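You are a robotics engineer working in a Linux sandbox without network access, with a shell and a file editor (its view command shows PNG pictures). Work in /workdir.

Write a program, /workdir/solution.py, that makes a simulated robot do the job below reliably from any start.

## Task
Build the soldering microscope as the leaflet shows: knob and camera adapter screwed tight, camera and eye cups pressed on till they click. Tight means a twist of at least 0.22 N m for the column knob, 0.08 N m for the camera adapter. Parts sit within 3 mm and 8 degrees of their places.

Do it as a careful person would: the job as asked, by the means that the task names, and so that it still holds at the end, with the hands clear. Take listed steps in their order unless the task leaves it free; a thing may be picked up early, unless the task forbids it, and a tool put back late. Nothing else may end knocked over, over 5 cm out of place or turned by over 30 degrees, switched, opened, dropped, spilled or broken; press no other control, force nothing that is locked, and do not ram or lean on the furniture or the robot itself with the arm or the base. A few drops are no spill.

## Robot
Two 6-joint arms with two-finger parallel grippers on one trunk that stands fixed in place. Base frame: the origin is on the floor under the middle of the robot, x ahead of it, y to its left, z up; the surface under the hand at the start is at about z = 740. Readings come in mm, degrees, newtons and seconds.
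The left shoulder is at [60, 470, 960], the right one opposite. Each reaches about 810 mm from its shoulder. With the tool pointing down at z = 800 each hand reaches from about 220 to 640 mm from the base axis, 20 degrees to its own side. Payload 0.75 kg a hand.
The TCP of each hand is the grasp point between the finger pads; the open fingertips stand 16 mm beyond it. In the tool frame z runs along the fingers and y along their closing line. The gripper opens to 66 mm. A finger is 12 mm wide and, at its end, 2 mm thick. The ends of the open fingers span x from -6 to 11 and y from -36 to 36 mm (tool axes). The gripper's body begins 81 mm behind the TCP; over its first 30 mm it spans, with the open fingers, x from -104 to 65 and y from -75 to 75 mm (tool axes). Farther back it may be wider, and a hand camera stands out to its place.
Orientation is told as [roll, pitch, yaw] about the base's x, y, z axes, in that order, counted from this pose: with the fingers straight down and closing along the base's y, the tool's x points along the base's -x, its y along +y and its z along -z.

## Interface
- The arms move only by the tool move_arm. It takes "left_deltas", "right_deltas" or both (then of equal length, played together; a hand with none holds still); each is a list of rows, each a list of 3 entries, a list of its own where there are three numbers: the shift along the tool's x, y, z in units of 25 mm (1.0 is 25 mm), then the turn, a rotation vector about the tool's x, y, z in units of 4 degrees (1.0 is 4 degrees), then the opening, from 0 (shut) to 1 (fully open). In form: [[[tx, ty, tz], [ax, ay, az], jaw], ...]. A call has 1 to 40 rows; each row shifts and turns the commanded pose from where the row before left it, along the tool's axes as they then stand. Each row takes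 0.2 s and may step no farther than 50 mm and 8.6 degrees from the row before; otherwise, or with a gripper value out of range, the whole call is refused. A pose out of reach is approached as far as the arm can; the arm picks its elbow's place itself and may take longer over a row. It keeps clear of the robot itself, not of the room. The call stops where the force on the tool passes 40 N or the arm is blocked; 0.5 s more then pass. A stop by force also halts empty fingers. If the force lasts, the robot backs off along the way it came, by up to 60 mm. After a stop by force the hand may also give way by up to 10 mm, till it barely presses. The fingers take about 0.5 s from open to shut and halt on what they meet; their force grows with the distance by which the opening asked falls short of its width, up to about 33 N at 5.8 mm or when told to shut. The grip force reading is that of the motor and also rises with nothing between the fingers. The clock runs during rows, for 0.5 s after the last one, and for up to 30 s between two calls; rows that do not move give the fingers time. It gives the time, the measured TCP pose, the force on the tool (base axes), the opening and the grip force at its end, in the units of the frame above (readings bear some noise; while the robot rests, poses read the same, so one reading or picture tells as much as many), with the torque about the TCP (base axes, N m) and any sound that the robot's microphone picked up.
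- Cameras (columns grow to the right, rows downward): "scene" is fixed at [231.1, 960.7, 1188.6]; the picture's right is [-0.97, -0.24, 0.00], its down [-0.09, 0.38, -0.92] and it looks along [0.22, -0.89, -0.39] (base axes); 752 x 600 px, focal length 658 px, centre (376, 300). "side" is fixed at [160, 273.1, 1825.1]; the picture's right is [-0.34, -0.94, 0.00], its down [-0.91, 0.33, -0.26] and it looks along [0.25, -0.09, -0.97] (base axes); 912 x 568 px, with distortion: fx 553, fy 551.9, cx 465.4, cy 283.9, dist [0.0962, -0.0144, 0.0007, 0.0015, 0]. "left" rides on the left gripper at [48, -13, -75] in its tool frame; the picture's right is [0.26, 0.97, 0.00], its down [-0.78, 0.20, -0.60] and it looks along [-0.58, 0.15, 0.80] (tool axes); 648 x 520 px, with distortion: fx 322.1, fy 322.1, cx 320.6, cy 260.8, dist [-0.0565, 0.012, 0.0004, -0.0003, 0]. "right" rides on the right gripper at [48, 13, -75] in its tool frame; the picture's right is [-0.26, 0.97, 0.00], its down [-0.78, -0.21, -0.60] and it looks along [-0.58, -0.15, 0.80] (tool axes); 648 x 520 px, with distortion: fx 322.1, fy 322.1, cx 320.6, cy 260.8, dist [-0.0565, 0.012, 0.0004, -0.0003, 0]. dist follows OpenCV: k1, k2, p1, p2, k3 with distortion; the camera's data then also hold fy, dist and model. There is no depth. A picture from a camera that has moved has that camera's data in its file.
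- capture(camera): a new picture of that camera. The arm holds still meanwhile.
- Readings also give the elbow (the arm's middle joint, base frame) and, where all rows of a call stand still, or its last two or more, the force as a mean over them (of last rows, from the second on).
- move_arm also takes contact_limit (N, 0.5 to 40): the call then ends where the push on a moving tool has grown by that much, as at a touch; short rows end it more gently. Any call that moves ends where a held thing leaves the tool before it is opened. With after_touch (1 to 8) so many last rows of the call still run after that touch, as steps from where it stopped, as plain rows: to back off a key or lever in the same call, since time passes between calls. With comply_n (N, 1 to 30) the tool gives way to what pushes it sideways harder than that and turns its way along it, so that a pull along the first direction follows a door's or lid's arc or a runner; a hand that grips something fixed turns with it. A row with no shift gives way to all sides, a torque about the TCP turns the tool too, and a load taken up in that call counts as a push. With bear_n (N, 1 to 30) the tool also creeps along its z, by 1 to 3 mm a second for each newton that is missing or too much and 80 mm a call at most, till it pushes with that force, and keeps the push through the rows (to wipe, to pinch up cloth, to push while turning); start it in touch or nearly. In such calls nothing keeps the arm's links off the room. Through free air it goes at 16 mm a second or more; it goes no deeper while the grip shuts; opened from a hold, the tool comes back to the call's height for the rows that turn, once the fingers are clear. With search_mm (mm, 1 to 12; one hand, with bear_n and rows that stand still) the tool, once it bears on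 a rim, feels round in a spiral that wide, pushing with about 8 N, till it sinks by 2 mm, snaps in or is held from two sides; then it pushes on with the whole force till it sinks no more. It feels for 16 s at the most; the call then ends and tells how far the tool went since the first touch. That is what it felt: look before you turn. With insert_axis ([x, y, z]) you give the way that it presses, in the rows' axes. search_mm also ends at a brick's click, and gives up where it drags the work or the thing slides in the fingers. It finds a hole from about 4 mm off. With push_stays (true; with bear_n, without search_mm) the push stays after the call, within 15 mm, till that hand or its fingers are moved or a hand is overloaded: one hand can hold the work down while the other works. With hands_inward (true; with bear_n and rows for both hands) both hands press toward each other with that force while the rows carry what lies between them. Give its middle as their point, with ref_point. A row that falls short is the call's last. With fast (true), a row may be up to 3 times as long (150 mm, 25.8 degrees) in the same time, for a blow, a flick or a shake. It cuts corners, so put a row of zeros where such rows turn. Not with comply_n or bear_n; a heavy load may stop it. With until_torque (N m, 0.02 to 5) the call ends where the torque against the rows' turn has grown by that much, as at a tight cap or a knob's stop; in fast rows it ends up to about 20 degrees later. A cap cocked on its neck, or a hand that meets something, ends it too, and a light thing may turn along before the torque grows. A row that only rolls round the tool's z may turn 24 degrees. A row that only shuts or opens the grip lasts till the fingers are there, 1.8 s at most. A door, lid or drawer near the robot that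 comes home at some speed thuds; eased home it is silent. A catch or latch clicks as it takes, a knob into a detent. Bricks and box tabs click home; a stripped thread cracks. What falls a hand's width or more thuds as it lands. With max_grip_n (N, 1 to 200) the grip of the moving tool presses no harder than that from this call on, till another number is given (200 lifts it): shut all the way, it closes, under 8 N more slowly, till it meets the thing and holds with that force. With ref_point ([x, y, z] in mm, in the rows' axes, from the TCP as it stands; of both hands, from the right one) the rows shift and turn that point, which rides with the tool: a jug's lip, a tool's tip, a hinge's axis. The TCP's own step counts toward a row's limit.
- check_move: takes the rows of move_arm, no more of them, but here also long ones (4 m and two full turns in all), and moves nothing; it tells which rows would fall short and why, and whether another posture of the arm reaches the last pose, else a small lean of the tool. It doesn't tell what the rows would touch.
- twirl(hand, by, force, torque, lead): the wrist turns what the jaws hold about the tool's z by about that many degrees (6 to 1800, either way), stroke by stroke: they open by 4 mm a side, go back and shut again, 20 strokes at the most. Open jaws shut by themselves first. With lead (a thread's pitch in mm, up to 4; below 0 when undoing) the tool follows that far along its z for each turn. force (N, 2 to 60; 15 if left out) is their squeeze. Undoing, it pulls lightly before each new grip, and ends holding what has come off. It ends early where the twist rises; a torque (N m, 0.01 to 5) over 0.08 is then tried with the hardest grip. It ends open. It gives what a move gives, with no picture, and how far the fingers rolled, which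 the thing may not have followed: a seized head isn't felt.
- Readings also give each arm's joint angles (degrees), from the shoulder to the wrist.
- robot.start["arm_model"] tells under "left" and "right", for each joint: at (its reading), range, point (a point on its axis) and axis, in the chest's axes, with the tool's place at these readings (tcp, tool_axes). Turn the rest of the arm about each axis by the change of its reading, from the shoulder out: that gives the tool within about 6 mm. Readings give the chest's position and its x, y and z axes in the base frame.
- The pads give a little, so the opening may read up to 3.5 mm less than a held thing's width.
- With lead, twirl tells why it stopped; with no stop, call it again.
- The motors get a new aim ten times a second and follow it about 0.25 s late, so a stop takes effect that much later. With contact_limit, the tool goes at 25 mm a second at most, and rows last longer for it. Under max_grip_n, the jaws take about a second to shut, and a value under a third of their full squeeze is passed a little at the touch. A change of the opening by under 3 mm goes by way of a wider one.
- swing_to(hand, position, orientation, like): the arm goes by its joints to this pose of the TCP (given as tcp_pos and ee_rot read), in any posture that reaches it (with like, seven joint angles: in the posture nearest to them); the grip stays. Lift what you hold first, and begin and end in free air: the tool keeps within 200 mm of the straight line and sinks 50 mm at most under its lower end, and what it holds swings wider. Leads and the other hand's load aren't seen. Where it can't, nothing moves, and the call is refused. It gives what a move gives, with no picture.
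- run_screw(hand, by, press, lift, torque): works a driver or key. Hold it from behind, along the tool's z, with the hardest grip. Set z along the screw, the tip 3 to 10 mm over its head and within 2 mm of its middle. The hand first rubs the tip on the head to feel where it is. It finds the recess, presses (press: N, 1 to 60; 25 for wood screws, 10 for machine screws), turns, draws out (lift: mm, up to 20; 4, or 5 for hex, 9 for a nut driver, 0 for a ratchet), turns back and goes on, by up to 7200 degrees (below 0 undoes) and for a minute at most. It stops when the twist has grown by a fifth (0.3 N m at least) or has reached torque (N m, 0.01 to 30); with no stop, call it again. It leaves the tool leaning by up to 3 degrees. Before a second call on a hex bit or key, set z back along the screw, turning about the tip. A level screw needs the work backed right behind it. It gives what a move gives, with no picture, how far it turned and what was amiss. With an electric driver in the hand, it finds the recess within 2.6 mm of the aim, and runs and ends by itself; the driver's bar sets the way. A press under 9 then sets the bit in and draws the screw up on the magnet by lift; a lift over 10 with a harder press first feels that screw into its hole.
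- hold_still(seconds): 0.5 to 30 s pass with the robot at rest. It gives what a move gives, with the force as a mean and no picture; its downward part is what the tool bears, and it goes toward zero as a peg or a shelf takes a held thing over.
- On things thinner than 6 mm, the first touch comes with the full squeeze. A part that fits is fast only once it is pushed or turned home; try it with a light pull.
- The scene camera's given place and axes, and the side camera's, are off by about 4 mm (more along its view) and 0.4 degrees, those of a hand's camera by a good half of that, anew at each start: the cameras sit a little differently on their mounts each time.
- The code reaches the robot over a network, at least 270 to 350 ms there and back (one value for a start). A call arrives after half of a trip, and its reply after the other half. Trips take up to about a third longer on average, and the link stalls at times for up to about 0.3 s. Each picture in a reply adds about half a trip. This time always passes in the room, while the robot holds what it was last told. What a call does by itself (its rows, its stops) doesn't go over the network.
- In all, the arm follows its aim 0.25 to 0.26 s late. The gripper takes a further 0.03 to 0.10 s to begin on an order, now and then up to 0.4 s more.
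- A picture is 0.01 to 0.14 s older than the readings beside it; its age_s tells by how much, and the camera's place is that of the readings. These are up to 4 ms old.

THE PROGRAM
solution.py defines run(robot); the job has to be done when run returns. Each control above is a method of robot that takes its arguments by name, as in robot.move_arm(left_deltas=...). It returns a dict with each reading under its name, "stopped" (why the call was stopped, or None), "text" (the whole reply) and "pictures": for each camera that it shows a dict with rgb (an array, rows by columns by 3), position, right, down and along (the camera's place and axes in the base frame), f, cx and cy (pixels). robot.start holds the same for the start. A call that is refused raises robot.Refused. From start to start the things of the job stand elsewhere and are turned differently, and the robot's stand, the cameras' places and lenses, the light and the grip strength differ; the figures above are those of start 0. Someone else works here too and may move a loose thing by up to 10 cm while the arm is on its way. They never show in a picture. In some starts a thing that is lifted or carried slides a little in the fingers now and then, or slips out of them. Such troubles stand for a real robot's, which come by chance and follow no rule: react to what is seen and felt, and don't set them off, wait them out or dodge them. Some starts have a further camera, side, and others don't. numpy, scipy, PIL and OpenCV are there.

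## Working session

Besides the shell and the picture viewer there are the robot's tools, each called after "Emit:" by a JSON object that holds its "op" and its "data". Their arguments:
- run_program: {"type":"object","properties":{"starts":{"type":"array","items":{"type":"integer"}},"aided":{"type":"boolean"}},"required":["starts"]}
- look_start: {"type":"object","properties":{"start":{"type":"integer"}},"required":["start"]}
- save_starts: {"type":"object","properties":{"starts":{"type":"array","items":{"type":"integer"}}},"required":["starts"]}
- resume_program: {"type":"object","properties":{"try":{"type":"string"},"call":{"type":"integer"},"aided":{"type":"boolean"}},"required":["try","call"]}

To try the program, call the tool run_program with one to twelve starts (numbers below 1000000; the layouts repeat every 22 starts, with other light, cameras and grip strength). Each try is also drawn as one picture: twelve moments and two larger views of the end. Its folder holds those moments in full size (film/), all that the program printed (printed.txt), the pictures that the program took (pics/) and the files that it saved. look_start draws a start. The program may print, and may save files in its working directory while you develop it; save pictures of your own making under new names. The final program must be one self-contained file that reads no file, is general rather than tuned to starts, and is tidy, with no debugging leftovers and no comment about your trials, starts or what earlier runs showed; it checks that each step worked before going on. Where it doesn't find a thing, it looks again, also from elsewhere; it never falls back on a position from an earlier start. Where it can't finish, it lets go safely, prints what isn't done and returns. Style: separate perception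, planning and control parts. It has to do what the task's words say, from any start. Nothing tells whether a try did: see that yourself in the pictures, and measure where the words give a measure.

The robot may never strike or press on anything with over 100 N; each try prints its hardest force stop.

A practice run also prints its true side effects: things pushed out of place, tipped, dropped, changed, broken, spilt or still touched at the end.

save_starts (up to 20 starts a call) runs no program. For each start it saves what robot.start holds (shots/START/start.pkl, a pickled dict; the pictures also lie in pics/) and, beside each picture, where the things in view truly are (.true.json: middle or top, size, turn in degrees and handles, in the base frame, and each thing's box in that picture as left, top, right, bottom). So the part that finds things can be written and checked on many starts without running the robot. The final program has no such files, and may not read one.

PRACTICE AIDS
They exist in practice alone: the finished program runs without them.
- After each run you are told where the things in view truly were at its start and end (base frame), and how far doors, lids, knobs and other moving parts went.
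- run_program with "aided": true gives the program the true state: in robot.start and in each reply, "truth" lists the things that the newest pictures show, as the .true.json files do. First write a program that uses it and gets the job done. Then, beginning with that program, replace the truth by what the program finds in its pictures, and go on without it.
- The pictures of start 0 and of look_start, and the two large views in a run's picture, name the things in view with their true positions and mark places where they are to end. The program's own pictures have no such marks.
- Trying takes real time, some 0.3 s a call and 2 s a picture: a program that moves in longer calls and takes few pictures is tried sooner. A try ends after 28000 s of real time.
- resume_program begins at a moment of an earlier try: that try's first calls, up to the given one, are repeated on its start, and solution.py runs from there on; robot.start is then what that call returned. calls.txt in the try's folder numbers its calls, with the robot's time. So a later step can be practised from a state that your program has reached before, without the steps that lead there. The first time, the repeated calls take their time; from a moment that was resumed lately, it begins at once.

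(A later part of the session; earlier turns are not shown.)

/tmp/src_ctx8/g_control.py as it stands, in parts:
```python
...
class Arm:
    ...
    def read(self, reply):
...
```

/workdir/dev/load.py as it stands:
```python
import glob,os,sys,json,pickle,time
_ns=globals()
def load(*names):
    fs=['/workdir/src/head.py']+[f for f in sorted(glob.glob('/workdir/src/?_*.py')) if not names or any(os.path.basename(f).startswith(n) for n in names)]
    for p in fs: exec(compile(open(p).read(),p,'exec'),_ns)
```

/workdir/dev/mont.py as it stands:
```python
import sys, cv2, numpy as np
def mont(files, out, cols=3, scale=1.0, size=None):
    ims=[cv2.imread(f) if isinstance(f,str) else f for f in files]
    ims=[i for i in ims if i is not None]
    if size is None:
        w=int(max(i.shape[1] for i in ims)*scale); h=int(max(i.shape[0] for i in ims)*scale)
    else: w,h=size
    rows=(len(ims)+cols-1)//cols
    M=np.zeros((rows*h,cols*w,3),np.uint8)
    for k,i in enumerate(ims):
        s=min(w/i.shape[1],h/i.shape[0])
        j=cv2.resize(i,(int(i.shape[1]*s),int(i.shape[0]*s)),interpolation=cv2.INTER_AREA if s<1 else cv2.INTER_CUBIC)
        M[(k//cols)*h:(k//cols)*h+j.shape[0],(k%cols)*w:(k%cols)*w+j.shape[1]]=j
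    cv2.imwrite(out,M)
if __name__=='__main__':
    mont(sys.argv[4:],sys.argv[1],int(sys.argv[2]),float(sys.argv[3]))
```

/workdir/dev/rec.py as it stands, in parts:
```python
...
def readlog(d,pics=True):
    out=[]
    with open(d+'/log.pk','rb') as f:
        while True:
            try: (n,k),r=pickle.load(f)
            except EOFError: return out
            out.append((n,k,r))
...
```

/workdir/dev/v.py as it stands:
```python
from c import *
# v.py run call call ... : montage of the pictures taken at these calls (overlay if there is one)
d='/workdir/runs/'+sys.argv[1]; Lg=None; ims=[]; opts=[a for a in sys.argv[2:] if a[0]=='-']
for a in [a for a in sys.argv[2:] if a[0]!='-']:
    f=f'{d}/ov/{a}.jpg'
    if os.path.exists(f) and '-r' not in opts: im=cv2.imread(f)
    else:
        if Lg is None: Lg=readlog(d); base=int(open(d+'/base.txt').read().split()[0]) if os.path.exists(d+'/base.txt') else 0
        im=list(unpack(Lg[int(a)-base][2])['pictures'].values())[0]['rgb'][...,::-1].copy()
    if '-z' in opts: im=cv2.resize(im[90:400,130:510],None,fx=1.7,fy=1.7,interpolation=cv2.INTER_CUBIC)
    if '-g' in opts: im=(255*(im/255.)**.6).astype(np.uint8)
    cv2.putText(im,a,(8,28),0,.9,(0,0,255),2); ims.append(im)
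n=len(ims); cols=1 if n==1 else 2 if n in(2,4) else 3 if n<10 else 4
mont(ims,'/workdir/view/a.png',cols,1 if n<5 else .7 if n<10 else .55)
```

```bash
cd /workdir && s=9; awk '/== column washer/{p=1} p' runs/027_start$s/notes.txt | cut -c1-190; cat runs/027_start9/times.txt | tail -3
```

```text
204 == column washer right True 40.0
207 inspect T(  1 -1 -0)[115/134 bg 508/596] eye cup [114 123] column knob [19 39] eyepiece [ 79 104]
210 inspect T(  1 -1 -0)[165/178 bg 18/19 | 119/135 bg 301/332]
211 in (-0.5 0.7 -0.9)
212 shut 37.4 35.5
214 held T(  1 -1 -0)[165/171 bg 38/38] (0.5 -0.0 -1.4 -0.5 0.6 -0.4)
217 above T(  1 -1 -0)[138/171 bg 362/450] (0.9 -2.7 22.0) h 24.8 (-0.6 1.5 -0.3) F (-9.0 -5.5 -2.2)  
221 hover T(  0 -1 -1)[146/172 bg 358/444 | 60/68 bg 226/311] (-2.5 -0.7 8.4) h 11.2 (-1.6 0.7 0.2) F (4.7 4.0 2.6)  
224 hover T(  1 -1 -0)[148/171 bg 360/446 | 60/66 bg 223/310] (-0.2 0.8 8.0) h 10.8 (0.5 -0.2 0.1) F (1.3 1.9 2.8)  
225 try (0.0 -0.0) (0.2 0.4 -2.3) h 0.5 (0.2 -0.2 0.1) F (-0.4 0.9 2.6)  
227 look T(  1 -1 -0)[133/173 bg 365/476 | 47/56 bg 211/287] (0.1 -0.0 -2.4) h 0.4 (0.4 -0.1 -0.1) F (-0.4 0.9 2.6)  
232 left T(  1 -1 -0)[117/155 bg 514/635 | 85/105 bg 256/323] (-0.2 -0.7 -3.0) h -0.2 (0.2 -1.0 0.1) F (8.7 7.0 0.5)  
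232 DONE 9 ring light:[491, -8, 870]/-92.0/1 focus:[494, -10, 926]/-90.0/1 head:[558, -276, 781]/-124.0/0 [-1.9, -0.2]
232 == column knob right True 50.0
235 inspect T(  1 -1  0)[107/124 bg 387/416] camera [0 0] eye cup [42 44] eyepiece [114 123]
238 inspect T(  1 -1 -0)[155/173 bg 18/18 | 107/123 bg 231/246]
239 in (-0.9 -1.2 -0.5)
240 in (1.1 1.9 1.9)
241 in (1.1 0.1 0.4)
242 shut 39.6 38.1
244 held T(  2 -2  0)[144/157 bg 36/36] (-0.2 -0.1 -0.1 0.1 -0.0 -0.1)
247 above T(  1 -1  1)[145/164 bg 333/424] (-1.2 -4.2 24.5) h 29.8 (-0.3 1.3 0.1) F (-11.0 -7.3 -2.7)  
251 hover T(  1 -0  1)[149/164 bg 331/431 | 66/70 bg 360/423] (1.2 1.1 14.8) h 20.1 (0.1 -0.1 -0.4) F (3.4 2.1 1.0)  
254 hover T(  0 -1  1)[144/162 bg 265/352 | 62/69 bg 324/389] (0.5 -0.2 6.3) h 11.6 (-0.1 -0.0 0.1) F (3.0 2.7 1.4)  
255 hop (1.1 -0.3 4.3) h 9.6 (0.2 -0.1 -0.1) F (3.5 2.4 1.6)  
256 hop (-0.6 0.6 4.4) h 9.7 (0.0 -0.0 0.1) F (3.3 3.9 2.4)  
257 hop (-1.0 -0.8 3.8) h 9.1 (-0.1 0.2 0.0) F (-5.6 -4.8 -0.3)  
258 hop (0.6 -0.3 8.1) h 13.4 (0.4 -0.4 0.1) F (1.1 0.9 2.9)  
260 look T(  0 -1  1)[138/160 bg 273/372 | 63/70 bg 333/402] (0.6 -0.1 8.0) h 13.3 (0.4 -0.3 0.1) F (1.1 0.9 2.9)  
261 touch (0.1 0.1 0.3) h 5.6 (0.0 -0.2 0.2) F (-0.5 0.8 2.7)  
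263 look T(  1 -1  1)[142/163 bg 265/325 | 63/71 bg 300/354] knob:[551, -10, 970]/-147.0/0 adapter:[402, -494, 759]/-167.0/0 head:[558, -276, 781]/-124.0/0 focus:[494, -10, 926]/-90.0/1 (-0.
264 range 5 -80
265 turn (52.0 -4.0 9.0) (0.4 0.1 -0.6) h 4.7 (0.2 -0.1 -80.7) F (-4.9 -10.7 -0.7)  
266 look T(  1 -0  0)[142/166 bg 231/294] knob:[551, -10, 970]/132.0/0 adapter:[402, -494, 759]/-167.0/0 head:[558, -276, 781]/-124.0/0 focus:[494, -10, 926]/-90.0/1 (-0.4 -0.2 -0.3) h 5.0 (
267 back (0.2 0.3 2.3)
268 turn 166.2 38.6 (1.0 3.0 6.0) (0.0 -0.3 2.0) h 7.3 (-0.4 -0.1 -80.4) F (-4.8 -10.2 0.9)  
269 back (-0.4 1.2 0.4)
270 turn 251.6 38.2 (27.0 7.0 16.0) (0.9 -0.1 0.1) h 5.4 (0.2 0.2 -80.3) F (-2.8 -7.3 0.6)  
271 back (0.5 -0.4 -1.0)
272 turn 337.6 38.3 (29.0 -19.0 1.0) (-0.5 -0.3 -1.7) h 3.6 (-0.8 0.6 -81.0) F (-7.6 -13.9 -1.1)  
273 back (-0.9 1.0 1.2)
274 turn 423.1 38.3 (37.0 -3.0 13.0) (0.0 -0.2 -0.6) h 4.7 (-0.4 0.5 -80.4) F (-5.5 -9.4 0.7)  
275 knob:[551, -10, 969]/149.0/0 adapter:[402, -494, 759]/-167.0/0 head:[558, -276, 781]/-124.0/0 zoom:[598, -149, 788]/-90.0/0 focus:[494, -10, 926]/-90.0/1
276 back (-0.6 -0.4 -3.2)
277 turn 508.5 38.3 (31.0 9.0 12.0) (-0.4 -0.1 -4.5) h 0.8 (-0.5 0.7 -80.6) F (-7.9 -11.8 -0.9)  
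278 back (-0.1 1.0 0.4)
279 turn 594.7 38.6 (27.0 -12.0 7.0) (0.6 -0.1 -2.0) h 3.3 (-0.5 0.5 -80.8) F (-5.2 -8.3 -1.7)  
280 back (1.1 -0.4 -0.6)
281 turn 680.5 38.5 (34.0 -2.0 9.0) (0.1 -0.3 -3.3) h 2.0 (-0.3 0.6 -80.9) F (-5.4 -11.3 -2.7)  
282 back (-1.5 0.2 0.6)
283 turn 766.1 38.3 (36.0 3.0 10.0) (0.0 -0.3 -1.7) h 3.6 (-0.4 0.8 -80.9) F (-8.8 -12.1 -0.5)  
284 knob:[551, -10, 967]/163.0/0 adapter:[402, -494, 759]/-167.0/0 head:[558, -276, 781]/-124.0/0 zoom:[598, -149, 788]/-90.0/0 focus:[494, -10, 926]/-90.0/1
285 back (1.1 -0.0 -0.2)
286 turn 851.6 38.2 (25.0 2.0 8.0) (-0.3 -0.5 -3.1) h 2.2 (-0.4 0.5 -80.4) F (-5.3 -11.1 -0.4)  
287 back (0.1 1.3 -0.3)
288 turn 936.7 38.2 (24.0 -22.0 3.0) (0.6 -0.6 -3.5) h 1.8 (-0.3 0.5 -80.3) F (-6.4 -9.6 0.2)  
289 back (0.5 -0.5 0.3)
290 turn 1022.8 38.3 (36.0 0.0 9.0) (-0.4 -0.3 -3.2) h 2.1 (-0.4 0.7 -80.9) F (-7.9 -11.6 -0.1)  
291 back (-1.7 1.6 -0.9)
292 turn 1108.1 37.9 (28.0 -19.0 13.0) (0.9 -0.5 -5.1) h 0.2 (-0.2 0.4 -80.5) F (-6.1 -11.2 -1.1)  
293 knob:[551, -10, 966]/177.0/0 adapter:[402, -494, 759]/-167.0/0 head:[558, -276, 781]/-124.0/0 zoom:[598, -149, 788]/-90.0/0 focus:[494, -10, 926]/-90.0/1
294 back (1.2 -0.2 0.8)
295 turn 1194.2 38.2 (26.0 -14.0 9.0) (0.2 -0.4 -3.2) h 2.1 (-0.4 0.6 -80.8) F (-4.0 -11.6 -1.1)  
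296 back (-1.1 0.6 0.3)
297 turn 1279.7 38.4 (24.0 10.0 -3.0) (0.3 -0.3 -4.2) h 1.1 (-0.4 0.6 -80.7) F (-4.9 -7.7 1.5)  
298 back (0.4 0.1 -0.2)
299 turn 1365.8 38.2 (26.0 10.0 2.0) (0.2 -0.5 -5.0) h 0.3 (-0.4 0.8 -80.9) F (-3.1 -8.2 -0.8)  
300 back (0.6 0.4 -0.3)
301 turn 1451.2 38.5 (31.0 6.0 15.0) (0.2 -0.4 -5.3) h -0.0 (-0.1 0.2 -80.5) F (-5.4 -8.9 -0.4)  
302 knob:[551, -10, 965]/-170.0/0 adapter:[402, -494, 759]/-167.0/0 head:[558, -276, 781]/-124.0/0 zoom:[598, -149, 788]/-90.0/0 focus:[494, -9, 927]/-91.0/0
303 back (-0.6 0.4 -0.3)
304 turn 1476.1 37.9 (4.0 -33.0 -23.0) (-0.8 -0.7 -5.5) h -0.2 (-1.0 0.1 -19.8) F (-4.4 -1.1 -3.4) stopped in row 7 (right hand): the torque grew by the amount asked; the commanded pose is n
305 knob:[551, -10, 965]/166.0/0 adapter:[402, -494, 759]/-167.0/0 head:[558, -276, 781]/-124.0/0 zoom:[598, -149, 788]/-90.0/0 focus:[494, -9, 927]/-92.0/0
306 back (1.3 0.3 0.6)
307 tight 1510.9 (-12.0 16.0 31.0) (-0.5 -0.5 -5.0) h 0.3 (-1.0 -0.0 -29.7) F (7.6 5.3 2.3)  
311 left T(  0 -1  0)[135/151 bg 294/359] (-0.9 -1.0 -5.2) h 0.1 (-0.7 0.5 -0.0) F (7.0 6.9 -0.2)  
311 DONE 10 ring light:[490, -7, 871]/-93.0/0 focus:[494, -9, 927]/-92.0/0 head:[558, -276, 781]/-124.0/0 [-1.9, -1.0]
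311 == zoom body right True 30.6
313 inspect T(  1 -0  0)[229/260 bg 260/297] prism head [70 90] camera [0 0] eyepiece [0 0]
317 inspect T(  1 -0  0)[204/260 bg 159/161 | 230/260 bg 190/208]
318 in (-2.4 0.3 -0.5)
319 in (-0.3 0.1 -0.2)
320 shut 57.8 57.0
322 held T(  2 -0  0)[200/260 bg 177/188] (0.0 0.2 0.0 -0.1 -0.6 0.1)
324 above T(  0 -1 -0)[205/260 bg 206/268] (-0.8 -2.7 34.8) h 67.0 (-0.5 -1.0 0.0) F (-1.1 -1.9 -0.6)  
328 hover T(  0 -1 -0)[196/260 bg 176/237 | 94/127 bg 495/644] (1.5 -1.1 14.5) h 46.7 (-0.1 -0.6 0.2) F (-1.7 -1.4 -2.5)  
331 hover T(  1 -1  0)[177/260 bg 173/232 | 96/124 bg 479/633] (0.2 0.5 5.0) h 37.2 (0.1 0.1 -0.1) F (0.4 -0.9 -0.6)  
332 try (0.0 -0.0) (0.1 -0.5 -3.9) h 28.3 (-0.1 0.1 -0.2) F (1.7 2.0 -0.6)  
334 look T(  1 -1  0)[181/260 bg 167/223 | 87/104 bg 484/621] (0.2 -0.6 -4.4) h 27.8 (-0.4 0.2 -0.2) F (1.7 2.0 -0.6)  
335 slid (0.5 -0.2 -24.0) h 8.2 (0.0 0.3 -0.3) F (-0.2 -0.4 -0.6)  
336 slid (-0.3 0.5 -30.9) h 1.3 (0.0 0.4 -0.2) F (0.8 1.1 -1.1)  
337 pressed (-0.0 -0.3 -32.2) h -0.0 (-0.3 0.0 -0.2) F (5.8 4.6 1.8)  
342 left T(  0 -1 -0)[217/260 bg 302/353 | 178/227 bg 460/569] (-0.0 -0.7 -31.5) h 0.7 (-0.3 -0.2 0.2) F (5.8 7.4 -0.6)  
342 DONE 11 ring light:[490, -7, 871]/-93.0/0 focus:[494, -9, 927]/-92.0/0 head:[558, -276, 781]/-124.0/0 [-2.0, -1.6]
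342 == prism head right True 46.3
345 inspect T(  1  0  0)[227/260 bg 428/489] camera [0 0] eyepiece [0 0] eye cup [0 0]
348 inspect T(  1  0  0)[216/260 bg 10/10 | 238/260 bg 452/514]
349 in (-1.2 0.1 -0.4)
350 shut 29.6 29.2
352 held T(  2  1 -0)[217/260 bg 11/11] (0.3 0.8 0.5 0.2 -0.8 1.2)
354 above T(  1 -1 -0)[204/260 bg 96/137] (-5.0 -1.7 25.7) h 33.9 (-0.9 -0.5 0.0) F (-3.1 -10.3 -5.7)  
358 hover T(  0 -0 -0)[210/260 bg 76/117 | 138/155 bg 517/672] (0.3 -0.4 13.5) h 21.7 (-0.0 -0.1 0.0) F (-1.3 -3.6 -1.5)  
361 hover T( -1 -1  0)[212/260 bg 68/113 | 131/154 bg 450/610] (0.5 0.3 5.8) h 14.0 (0.2 -0.2 0.2) F (0.0 1.8 0.2)  
362 try (0.0 -0.0) (3.0 -1.2 -6.0) h 2.2 (-0.4 -0.2 -0.1) F (1.8 2.6 0.0)  
363 try (0.0 0.0) (1.6 3.8 1.8) h 10.0 (-0.1 -1.2 0.5) F (1.6 6.9 5.5)  
365 SLIP 0.41 0.81 (4.9 2.1 -2.9 3.3 2.1 6.4)
365 look T( -0 -0  0)[217/260 bg 84/93 | 121/143 bg 417/570] (-3.9 1.0 0.2) h 8.4 (1.7 -0.4 -6.7) F (1.6 6.9 5.5)  
366 try (-0.1 0.0) (2.4 -2.1 -7.1) h 1.1 (-0.5 -0.4 -0.1) F (2.7 5.3 0.9)  
367 try (0.2 0.2) (0.6 1.3 0.0) h 8.2 (-0.2 -0.8 0.2) F (0.6 3.5 3.8)  
368 try (-0.2 -0.3) (0.5 -0.7 -0.3) h 7.9 (0.0 -0.8 0.3) F (0.7 4.6 4.1)  
370 look T( -0 -0 -0)[214/260 bg 84/99 | 122/145 bg 444/575] (0.6 0.1 -0.3) h 7.9 (0.7 -1.0 0.2) F (0.7 4.6 4.1)  
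371 try (-0.2 0.0) (-0.1 -2.5 -2.1) h 6.1 (0.2 -0.2 -0.3) F (0.3 1.9 1.8)  
372 try (-0.8 -0.1) (-0.3 2.9 3.8) h 12.0 (0.1 -1.3 0.6) F (1.8 6.0 6.2)  
373 try (-0.5 -0.3) (0.4 -2.2 -3.1) h 5.1 (0.2 -0.3 -0.2) F (1.5 2.8 1.2)  
375 look T(  0 -1  0)[216/260 bg 115/126 | 106/137 bg 427/571] (3.5 -0.9 -6.6) h 1.6 (2.7 -2.2 1.1) F (1.5 2.8 1.2)  
376 try (-0.3 -0.2) (-0.2 1.7 -0.1) h 8.1 (0.2 -0.6 0.1) F (-1.7 -3.6 0.4)  
377 try (0.2 0.6) (0.7 2.2 -0.4) h 7.8 (-0.1 -0.7 0.3) F (0.6 3.9 3.9)  
378 try (-0.1 0.8) (1.0 5.1 2.0) h 10.2 (0.1 -1.3 1.0) F (2.9 6.8 5.1)  
380 look T( -0 -1  1)[194/260 bg 96/107 | 123/145 bg 438/568] (1.1 3.0 -0.5) h 7.7 (-1.1 -0.7 1.0) F (2.9 6.8 5.1)  
381 try (-0.4 0.2) (0.6 -0.1 -0.6) h 7.6 (-0.3 -0.9 0.4) F (1.8 6.2 4.1)  
382 try (0.7 0.1) (1.9 -2.5 -3.4) h 4.8 (-0.1 -0.3 -0.2) F (1.2 1.9 -0.7)  
383 try (-0.6 -0.7) (-0.1 1.1 0.6) h 8.8 (0.1 -0.7 0.3) F (1.3 3.0 1.8)  
385 SLIP 0.72 0.84 (-0.1 0.2 0.8 0.1 -1.3 0.4)
385 look T( -0 -0  0)[218/260 bg 94/106 | 138/160 bg 436/572] (0.8 2.1 0.2) h 8.4 (1.2 -1.4 0.4) F (1.3 3.0 1.8)  
385 SETBACK the prism head does not go in
392 down (1.2 -1.6 0.3 0.2 -0.2 0.2) (0.4 0.8 0.5)
396 inspect T(  1 -1  0)[195/260 bg 38/39] camera [0 0] eyepiece [0 0] eye cup [0 0]
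396 == prism head right True 20.8
398 inspect T(  1 -1  0)[230/260 bg 105/145] camera [36 71] eyepiece [0 0] eye cup [0 0]
401 inspect T(  1 -1  0)[228/260 bg 257/288 | 232/260 bg 72/75]
402 in (-0.2 -0.1 0.3)
403 shut 29.6 29.5
405 held T(  1  0 -0)[229/260 bg 178/198] (0.2 0.2 -0.0 -0.1 0.2 -0.2)
407 above T( -1 -1  0)[212/260 bg 283/325] (-1.9 -0.5 31.4) h 39.6 (-0.7 -0.6 0.2) F (-5.9 -8.5 -7.6)  
411 hover T( -0 -1 -0)[193/260 bg 292/335 | 158/202 bg 625/855] (0.2 -2.3 10.4) h 18.6 (-0.3 0.3 -0.3) F (-0.4 -1.9 -2.5)  
414 hover T( -0 -1  0)[207/260 bg 305/346 | 218/255 bg 527/717] (1.8 -1.2 2.1) h 10.3 (-0.4 -0.4 -0.3) F (1.2 0.4 -1.5)  
415 try (0.0 -0.0) (-1.0 2.1 -0.6) h 7.6 (0.6 -0.4 0.1) F (2.3 4.2 3.1)  
416 try (0.0 0.0) (0.2 0.2 -0.8) h 7.4 (0.4 -0.3 0.2) F (0.9 1.5 2.0)  
418 look T( -0 -1  1)[216/260 bg 295/337 | 223/260 bg 525/697] (0.9 -0.2 -0.5) h 7.7 (-0.0 -0.8 0.2) F (0.9 1.5 2.0)  
419 try (-0.1 0.0) (0.7 2.0 -1.3) h 6.9 (0.6 -0.5 0.5) F (2.3 4.2 2.4)  
420 try (0.2 0.2) (2.4 2.8 3.3) h 11.5 (1.2 -0.9 0.3) F (-0.5 -0.3 1.0)  
421 try (-0.2 -0.3) (1.2 0.8 3.7) h 11.9 (1.2 -0.8 0.2) F (1.7 2.7 3.3)  
423 SLIP 0.32 0.79 (-4.3 3.0 2.5 -3.0 1.5 -8.5)
423 look T( -0 -0  0)[193/260 bg 297/340 | 215/260 bg 519/679] (-2.6 1.1 0.5) h 8.7 (-4.2 -2.1 7.5) F (1.7 2.7 3.3)  
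424 try (-0.2 0.0) (0.1 0.3 -0.4) h 7.8 (0.7 -0.6 0.4) F (1.7 4.1 2.7)  
425 try (-0.8 -0.1) (0.3 -0.5 -0.2) h 8.0 (0.6 -0.5 0.3) F (3.1 3.9 4.3)  
426 try (-0.5 -0.3) (-1.0 -0.1 -0.3) h 7.9 (0.7 -0.6 0.1) F (1.6 2.5 2.1)  
428 look T(  0 -1  0)[196/260 bg 314/371 | 216/257 bg 514/695] (-1.1 -0.0 -0.2) h 8.0 (0.8 -0.7 0.2) F (1.6 2.5 2.1)  
429 try (-0.3 -0.2) (-0.9 -0.4 0.2) h 8.4 (0.5 -0.2 0.4) F (0.9 1.9 -0.1)  
430 try (0.2 0.6) (-0.1 0.5 0.2) h 8.4 (0.6 -0.2 0.3) F (0.7 1.9 1.6)  
431 try (-0.1 0.8) (0.8 1.1 -0.3) h 7.9 (0.5 -0.3 -0.1) F (0.2 1.3 2.4)  
433 look T( -0 -0  0)[194/260 bg 313/367 | 206/260 bg 515/682] (1.3 1.3 -0.0) h 8.2 (0.8 -0.0 -0.1) F (0.2 1.3 2.4)  
434 try (-0.4 0.2) (-0.5 2.3 0.3) h 8.5 (0.5 -0.4 0.2) F (2.9 4.3 3.3)  
435 try (0.7 0.1) (1.3 1.2 -0.1) h 8.1 (0.7 -0.6 0.2) F (2.2 4.9 4.0)  
436 try (-0.6 -0.7) (-0.6 0.4 0.3) h 8.5 (0.8 -0.1 0.1) F (2.1 3.0 2.9)  
438 look T( -1 -0  0)[196/260 bg 320/364 | 223/260 bg 520/685] (-0.9 0.2 0.1) h 8.3 (0.5 -0.2 0.2) F (2.1 3.0 2.9)  
438 SETBACK the prism head does not go in
445 down (3.0 -0.1 0.7 0.4 -0.2 0.0) (-4.3 -2.7 0.0)
449 inspect T(  1 -0  0)[228/260 bg 40/40] camera [0 0] eyepiece [0 0] eye cup [0 0]
449 == prism head right True 41.3
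451 inspect T(  1 -1  0)[199/260 bg 499/602] camera [19 31] eyepiece [62 78] eye cup [12 12]
454 inspect T(  1 -1  0)[224/260 bg 35/35 | 209/260 bg 437/552]
455 in (0.2 0.6 -0.6)
456 shut 29.6 28.6
458 held T(  1 -0  0)[200/260 bg 59/59] (1.3 -1.2 1.1 1.6 1.6 -0.8)
461 SLIP 0.23 0.75 (7.5 -2.1 4.3 5.0 12.0 -3.2)
461 above T(  0 -1  0)[210/260 bg 179/190] (-10.8 5.9 24.3) h 32.5 (3.4 7.7 9.4) F (-8.4 -7.5 -5.1)  
465 hover T(  1 -0  0)[209/260 bg 120/122 | 159/194 bg 649/864] (-3.2 1.5 8.2) h 16.4 (-0.2 0.4 0.2) F (2.2 4.3 0.5)  
468 hover T(  0 -1  0)[206/260 bg 131/136 | 170/219 bg 653/858] (-0.3 0.4 7.6) h 15.8 (0.8 -0.1 0.1) F (0.6 1.8 -0.7)  
469 try (0.0 -0.0) (0.9 0.4 -1.1) h 7.1 (0.5 -0.2 -0.2) F (0.2 1.5 -0.4)  
470 try (0.0 0.0) (1.0 1.0 -1.5) h 6.7 (0.6 -0.3 -0.1) F (1.7 0.7 1.2)  
472 look T(  1 -1  0)[199/260 bg 135/140 | 217/248 bg 560/722] (1.4 0.6 -0.7) h 7.5 (0.3 -0.8 -0.2) F (1.7 0.7 1.2)  
473 try (-0.1 0.0) (-0.3 0.9 -0.1) h 8.1 (0.4 -0.4 0.1) F (-1.4 -0.1 0.7)  
474 try (0.2 0.2) (0.6 0.6 -0.2) h 8.0 (0.3 -0.2 -0.2) F (1.8 1.6 1.3)  
475 try (-0.2 -0.3) (0.4 0.4 -0.2) h 8.0 (0.2 -0.3 -0.1) F (1.5 1.5 1.3)  
477 look T(  0 -1  1)[204/260 bg 136/140 | 221/252 bg 570/730] (0.7 0.0 -0.3) h 7.9 (0.2 -0.4 -0.3) F (1.5 1.5 1.3)  
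478 try (-0.2 0.0) (0.4 1.5 -0.1) h 8.1 (0.7 -0.4 -0.1) F (-3.2 -1.8 -0.4)  
479 try (-0.8 -0.1) (-0.8 1.0 -0.4) h 7.8 (0.6 -0.3 0.1) F (1.6 2.4 2.6)  
480 try (-0.5 -0.3) (-0.2 0.2 -0.1) h 8.1 (0.5 -0.3 0.1) F (2.4 3.6 1.5)  
482 look T(  1 -1  1)[201/260 bg 135/138 | 211/239 bg 589/743] (-0.1 0.1 -0.0) h 8.2 (0.5 -0.4 0.0) F (2.4 3.6 1.5)  
483 try (-0.3 -0.2) (0.5 -0.1 -0.1) h 8.1 (0.6 -0.3 -0.2) F (2.9 3.7 1.5)  
484 try (0.2 0.6) (1.5 -0.6 -0.5) h 7.7 (0.5 -0.5 -0.4) F (2.0 1.9 -0.1)  
485 try (-0.1 0.8) (0.6 0.6 -0.1) h 8.1 (0.4 -0.6 -0.3) F (-0.7 -0.4 0.4)  
487 look T(  0 -1  1)[204/260 bg 132/137 | 198/244 bg 585/741] (0.4 0.8 -0.3) h 7.9 (0.6 -0.5 -0.3) F (-0.7 -0.4 0.4)  
488 try (-0.4 0.2) (-0.7 0.2 -0.2) h 8.0 (0.3 -0.3 -0.3) F (1.2 2.1 0.6)  
489 try (0.7 0.1) (1.4 -0.1 -0.2) h 8.0 (0.3 -0.2 -0.3) F (-1.2 -1.1 -0.2)  
490 try (-0.6 -0.7) (1.2 -0.3 -0.2) h 8.0 (0.4 -0.3 -0.4) F (1.7 1.7 1.1)  
492 look T(  0 -1  0)[195/260 bg 139/153 | 241/260 bg 530/666] (3.9 -0.3 -6.9) h 1.3 (-1.4 -1.3 -0.3) F (1.7 1.7 1.1)  
492 SETBACK the prism head does not go in
492 GAVE UP the prism head could not be fitted
12hover 414 wall 2156 calls 1853 cpu 257
12held 458 wall 2529 calls 2190 cpu 293
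12hover 468 wall 2602 calls 2251 cpu 306
```

```bash
cd /workdir && cat > dev/tm.py <<'EOF'
from c import *
for d in sys.argv[1:]:
    d='/workdir/runs/'+d; Lg=readlog(d); prev=(0,0,0,0); print(d)
    for l in open(d+'/times.txt'):
        n,c,_,w,_,ca,_,cpu=l.split(); c,w,ca,cpu=int(c),int(w),int(ca),int(cpu)
        if not(n.endswith('done') or n=='stock'): continue
        seg=Lg[prev[0]+1:c+1]; pics=sum(x[0]=='capture' for x in seg); rows=sum(len(v) for x in seg for k,v in x[1].items() if 'deltas' in k)
        print(f"{n:8} calls {c-prev[0]:3} pics {pics:3} rows {rows:5} sim {Lg[c][2]['t']-Lg[prev[0]][2]['t']:6.0f} wall {w-prev[1]:5} incalls {ca-prev[2]:5} cpu {cpu-prev[3]}"); prev=(c,w,ca,cpu)
EOF
cd dev; python tm.py 027_start9 027_start0; python v.py 027_start7 209 217 230 234 -z; nproc; free -m
```

```text
/workdir/runs/027_start9
2
               total        used        free      shared  buff/cache   available
Mem:            3984         400        3320          13         487        3584
Swap:              0           0           0Traceback (most recent call last):
  File "/workdir/dev/tm.py", line 8, in <module>
    print(f"{n:8} calls {c-prev[0]:3} pics {pics:3} rows {rows:5} sim {Lg[c][2]['t']-Lg[prev[0]][2]['t']:6.0f} wall {w-prev[1]:5} incalls {ca-prev[2]:5} cpu {cpu-prev[3]}"); prev=(c,w,ca,cpu)
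                                                                       ~~~~~~~~^^^^^
KeyError: 't'
```

```bash
cd /workdir/dev && python - <<'EOF'
import re
s=open('tm.py').read()
s=s.replace("Lg[c][2]['t']-Lg[prev[0]][2]['t']","tt(c)-tt(prev[0])").replace("    for l in open","    tt=lambda i:next(x[2]['t'] for x in Lg[i::-1] if 't' in x[2])\n    for l in open")
open('tm.py','w').write(s)
EOF
python tm.py 027_start9 027_start0
```

```text
/workdir/runs/027_start9
stock    calls  58 pics  28 rows   414 sim    140 wall   226 incalls   121 cpu 63
5done    calls  33 pics  12 rows   226 sim    110 wall   122 incalls   110 cpu 12
6done    calls  30 pics  12 rows   223 sim     82 wall   102 incalls    88 cpu 15
7done    calls  41 pics  16 rows   297 sim    110 wall   174 incalls   153 cpu 19
8done    calls  42 pics  18 rows   268 sim    113 wall   201 incalls   172 cpu 28
9done    calls  28 pics  12 rows   231 sim     83 wall   109 incalls    92 cpu 17
10done   calls  79 pics  19 rows  1024 sim    330 wall   550 incalls   532 cpu 18
11done   calls  31 pics  12 rows   200 sim     86 wall   121 incalls    96 cpu 24
/workdir/runs/027_start0
stock    calls  58 pics  28 rows   416 sim    135 wall   217 incalls   120 cpu 57
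5done    calls  37 pics  14 rows   239 sim    114 wall   138 incalls   124 cpu 14
6done    calls  30 pics  12 rows   214 sim     77 wall   105 incalls    89 cpu 16
7done    calls  35 pics  12 rows   245 sim     85 wall   132 incalls   119 cpu 11
8done    calls  31 pics  12 rows   225 sim     83 wall   129 incalls   109 cpu 19
```

View /workdir/view/a.png

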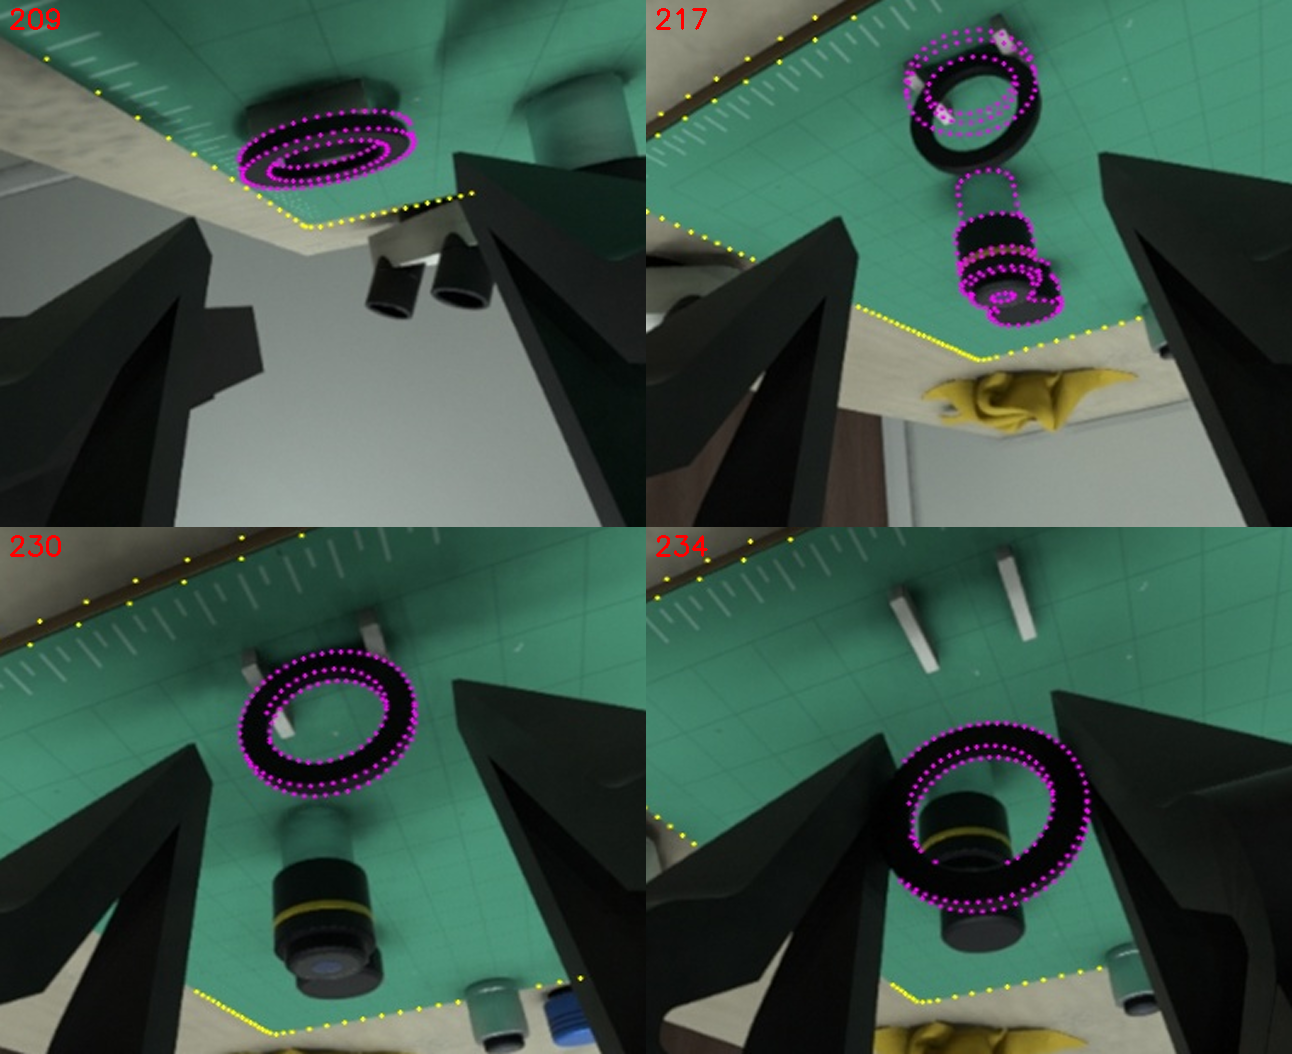

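```bash
cd /workdir
cat dev/g1.py dev/o4.py; ls dev/world*.pkl; ls runs/*/state_stock.pk; grep -n "HEAD\|8\.3\|20\.4" src/d_detect.py src/f_grasps.py src/b_models.py; cd dev; python v.py 027_start9 491 492 374 375 -g
```

```text
from c import *
import time,resource
def loadworld(s):
    poses,clutter,cal=pickle.load(open(f'/workdir/dev/world{s}.pkl','rb')); w=World(); w.clutter=clutter
    for t,p in zip([w.mat,w.stand,w.leaflet]+w.parts,poses): t.pose=p
    return w,cal
def lean(T): return angle_between(T[:3,2],-UP)
if __name__=='__main__':
  if '-g' in sys.argv:
    for k in dict.fromkeys(KIT):
        t0=time.time(); g=grips_of(k); print(k.name,len(patches(k)),len(g),round(time.time()-t0,1),end=' | ')
    print(len(FINGER_SKIN),len(BODY_SKIN))
  for s in map(int,[a for a in sys.argv[1:] if a.isdigit()]):
    w,cal=loadworld(s); print('==',s,w.stand.pose[:3,3].round()); T0=time.time()
    for st in leaflet_steps():
        t0=time.time(); th=[t for t in w.parts if t.kind is st.kind and not t.seated][0]; out=''
        for n in range(4):
            c,m=Planner(w,cal,th).plan(st)
            if m is None: out+=' NONE'; break
            a,b=th.pose@m.grip,m.goal@m.grip
            out+=f' [{c:.1f} {m.hand[0]} {lean(a):.0f}>{lean(b):.0f}'+('' if m.is_final else f' @{b[0,3]:.0f},{b[1,3]:.0f}')+']'
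            th.pose=m.goal
            if m.is_final: break
        th.pose=st.goal(w); th.seated=True; st.thing=th
        if '-v' in sys.argv or n or c>3.5: print(f'{st.kind.name:15s}{time.time()-t0:4.1f}s',out)
    print('time',round(time.time()-T0),'MB',resource.getrusage(0).ru_maxrss//1024)
from c import *
r=Replay('/workdir/runs/021_start0'); os.chdir('/tmp')
b=Builder(r); t=time.time(); b.shop.take_stock(); print(time.time()-t)
for th in b.world.parts:
    c=[np.array(t['centre']) for t in truth(0) if th.kind.name in t['name']]
    print(th.kind.name, None if th.pose is None else (min((th.middle-x for x in c),key=norm,default=0), th.pose[:3,2]))
for s in b.steps[:6]: m=b.plan(s); print(s.kind.name,m.hand,m.is_final,m.lift)
print(b.planner(s.thing).put_away(m.hand,inverse(m.grip),m))
dev/world1.pkl
dev/world11.pkl
dev/world12.pkl
dev/world16.pkl
dev/world20.pkl
dev/world21.pkl
dev/world3.pkl
dev/world8.pkl
runs/020_start34/state_stock.pk
runs/020_start35/state_stock.pk
runs/020_start7/state_stock.pk
runs/020_start9/state_stock.pk
runs/021_start0/state_stock.pk
runs/021_start13/state_stock.pk
runs/022_start0/state_stock.pk
runs/022_start13/state_stock.pk
runs/022_start2/state_stock.pk
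runs/022_start7/state_stock.pk
runs/027_start0/state_stock.pk
runs/027_start2/state_stock.pk
runs/027_start7/state_stock.pk
runs/027_start9/state_stock.pk
src/f_grasps.py:47:    head = Step(HEAD, pose((0, 0, 69.8)), 8.2, zoom)
src/f_grasps.py:48:    adapter = Step(ADAPTER, pose((8.3, 0, 31.6)), 5.2, head, pitch=1.0)
src/f_grasps.py:49:    eyepieces = [Step(EYEPIECE, pose((-20.4, 33 * side, 31.6), rot_y(-30)) @ pose((0, 0, 7.1)), 22, head) for side in sides]
src/f_grasps.py:89:    if kind is HEAD:
src/f_grasps.py:91:        return sum(grips + [patch(29.6, (6, 29), (10, 15), pose((-20.4, y, 31.6), rot_y(-30)), ALL_ROUND, 1.5) for y in (-33, 33)], [])
src/b_models.py:85:    pieces += tube(11.2, 31.6, 36.8, MIRROR, at=(8.3, 0, 0)) + disc(7.9, 36.8, GLASS, 8.3)
src/b_models.py:87:        pieces += tube(14.9, -8, 29.1, BLACK, 11.9, at=(-20.4, 33 * side, 31.6), turn=rot_y(-30))
src/b_models.py:99:LAMP_HEAD = {"at": (3.2, 0, 50.4), "turn": rot_y(118.4)}
src/b_models.py:101:            + drum(9.9, -15.6, 14.8, YELLOW, (2, 1), **LAMP_HEAD) + tube(8.5, 14.8, 14.85, MIRROR, **LAMP_HEAD), period=360)
src/b_models.py:113:HEAD = Kind("prism head", head_pieces(), period=360)
src/b_models.py:121:KIT = (PLATE, CLIP, CLIP, LAMP, LAMP, RING_LIGHT, LENS, SLEEVE, FOCUS_ARM, WASHER, KNOB, ZOOM, HEAD, ADAPTER,
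src/b_models.py:143:TIP_FRONT, TIP_BACK = np.array([8.38, 0.55, 17.5]), np.array([-1.59, 0.13, 16.46])
```

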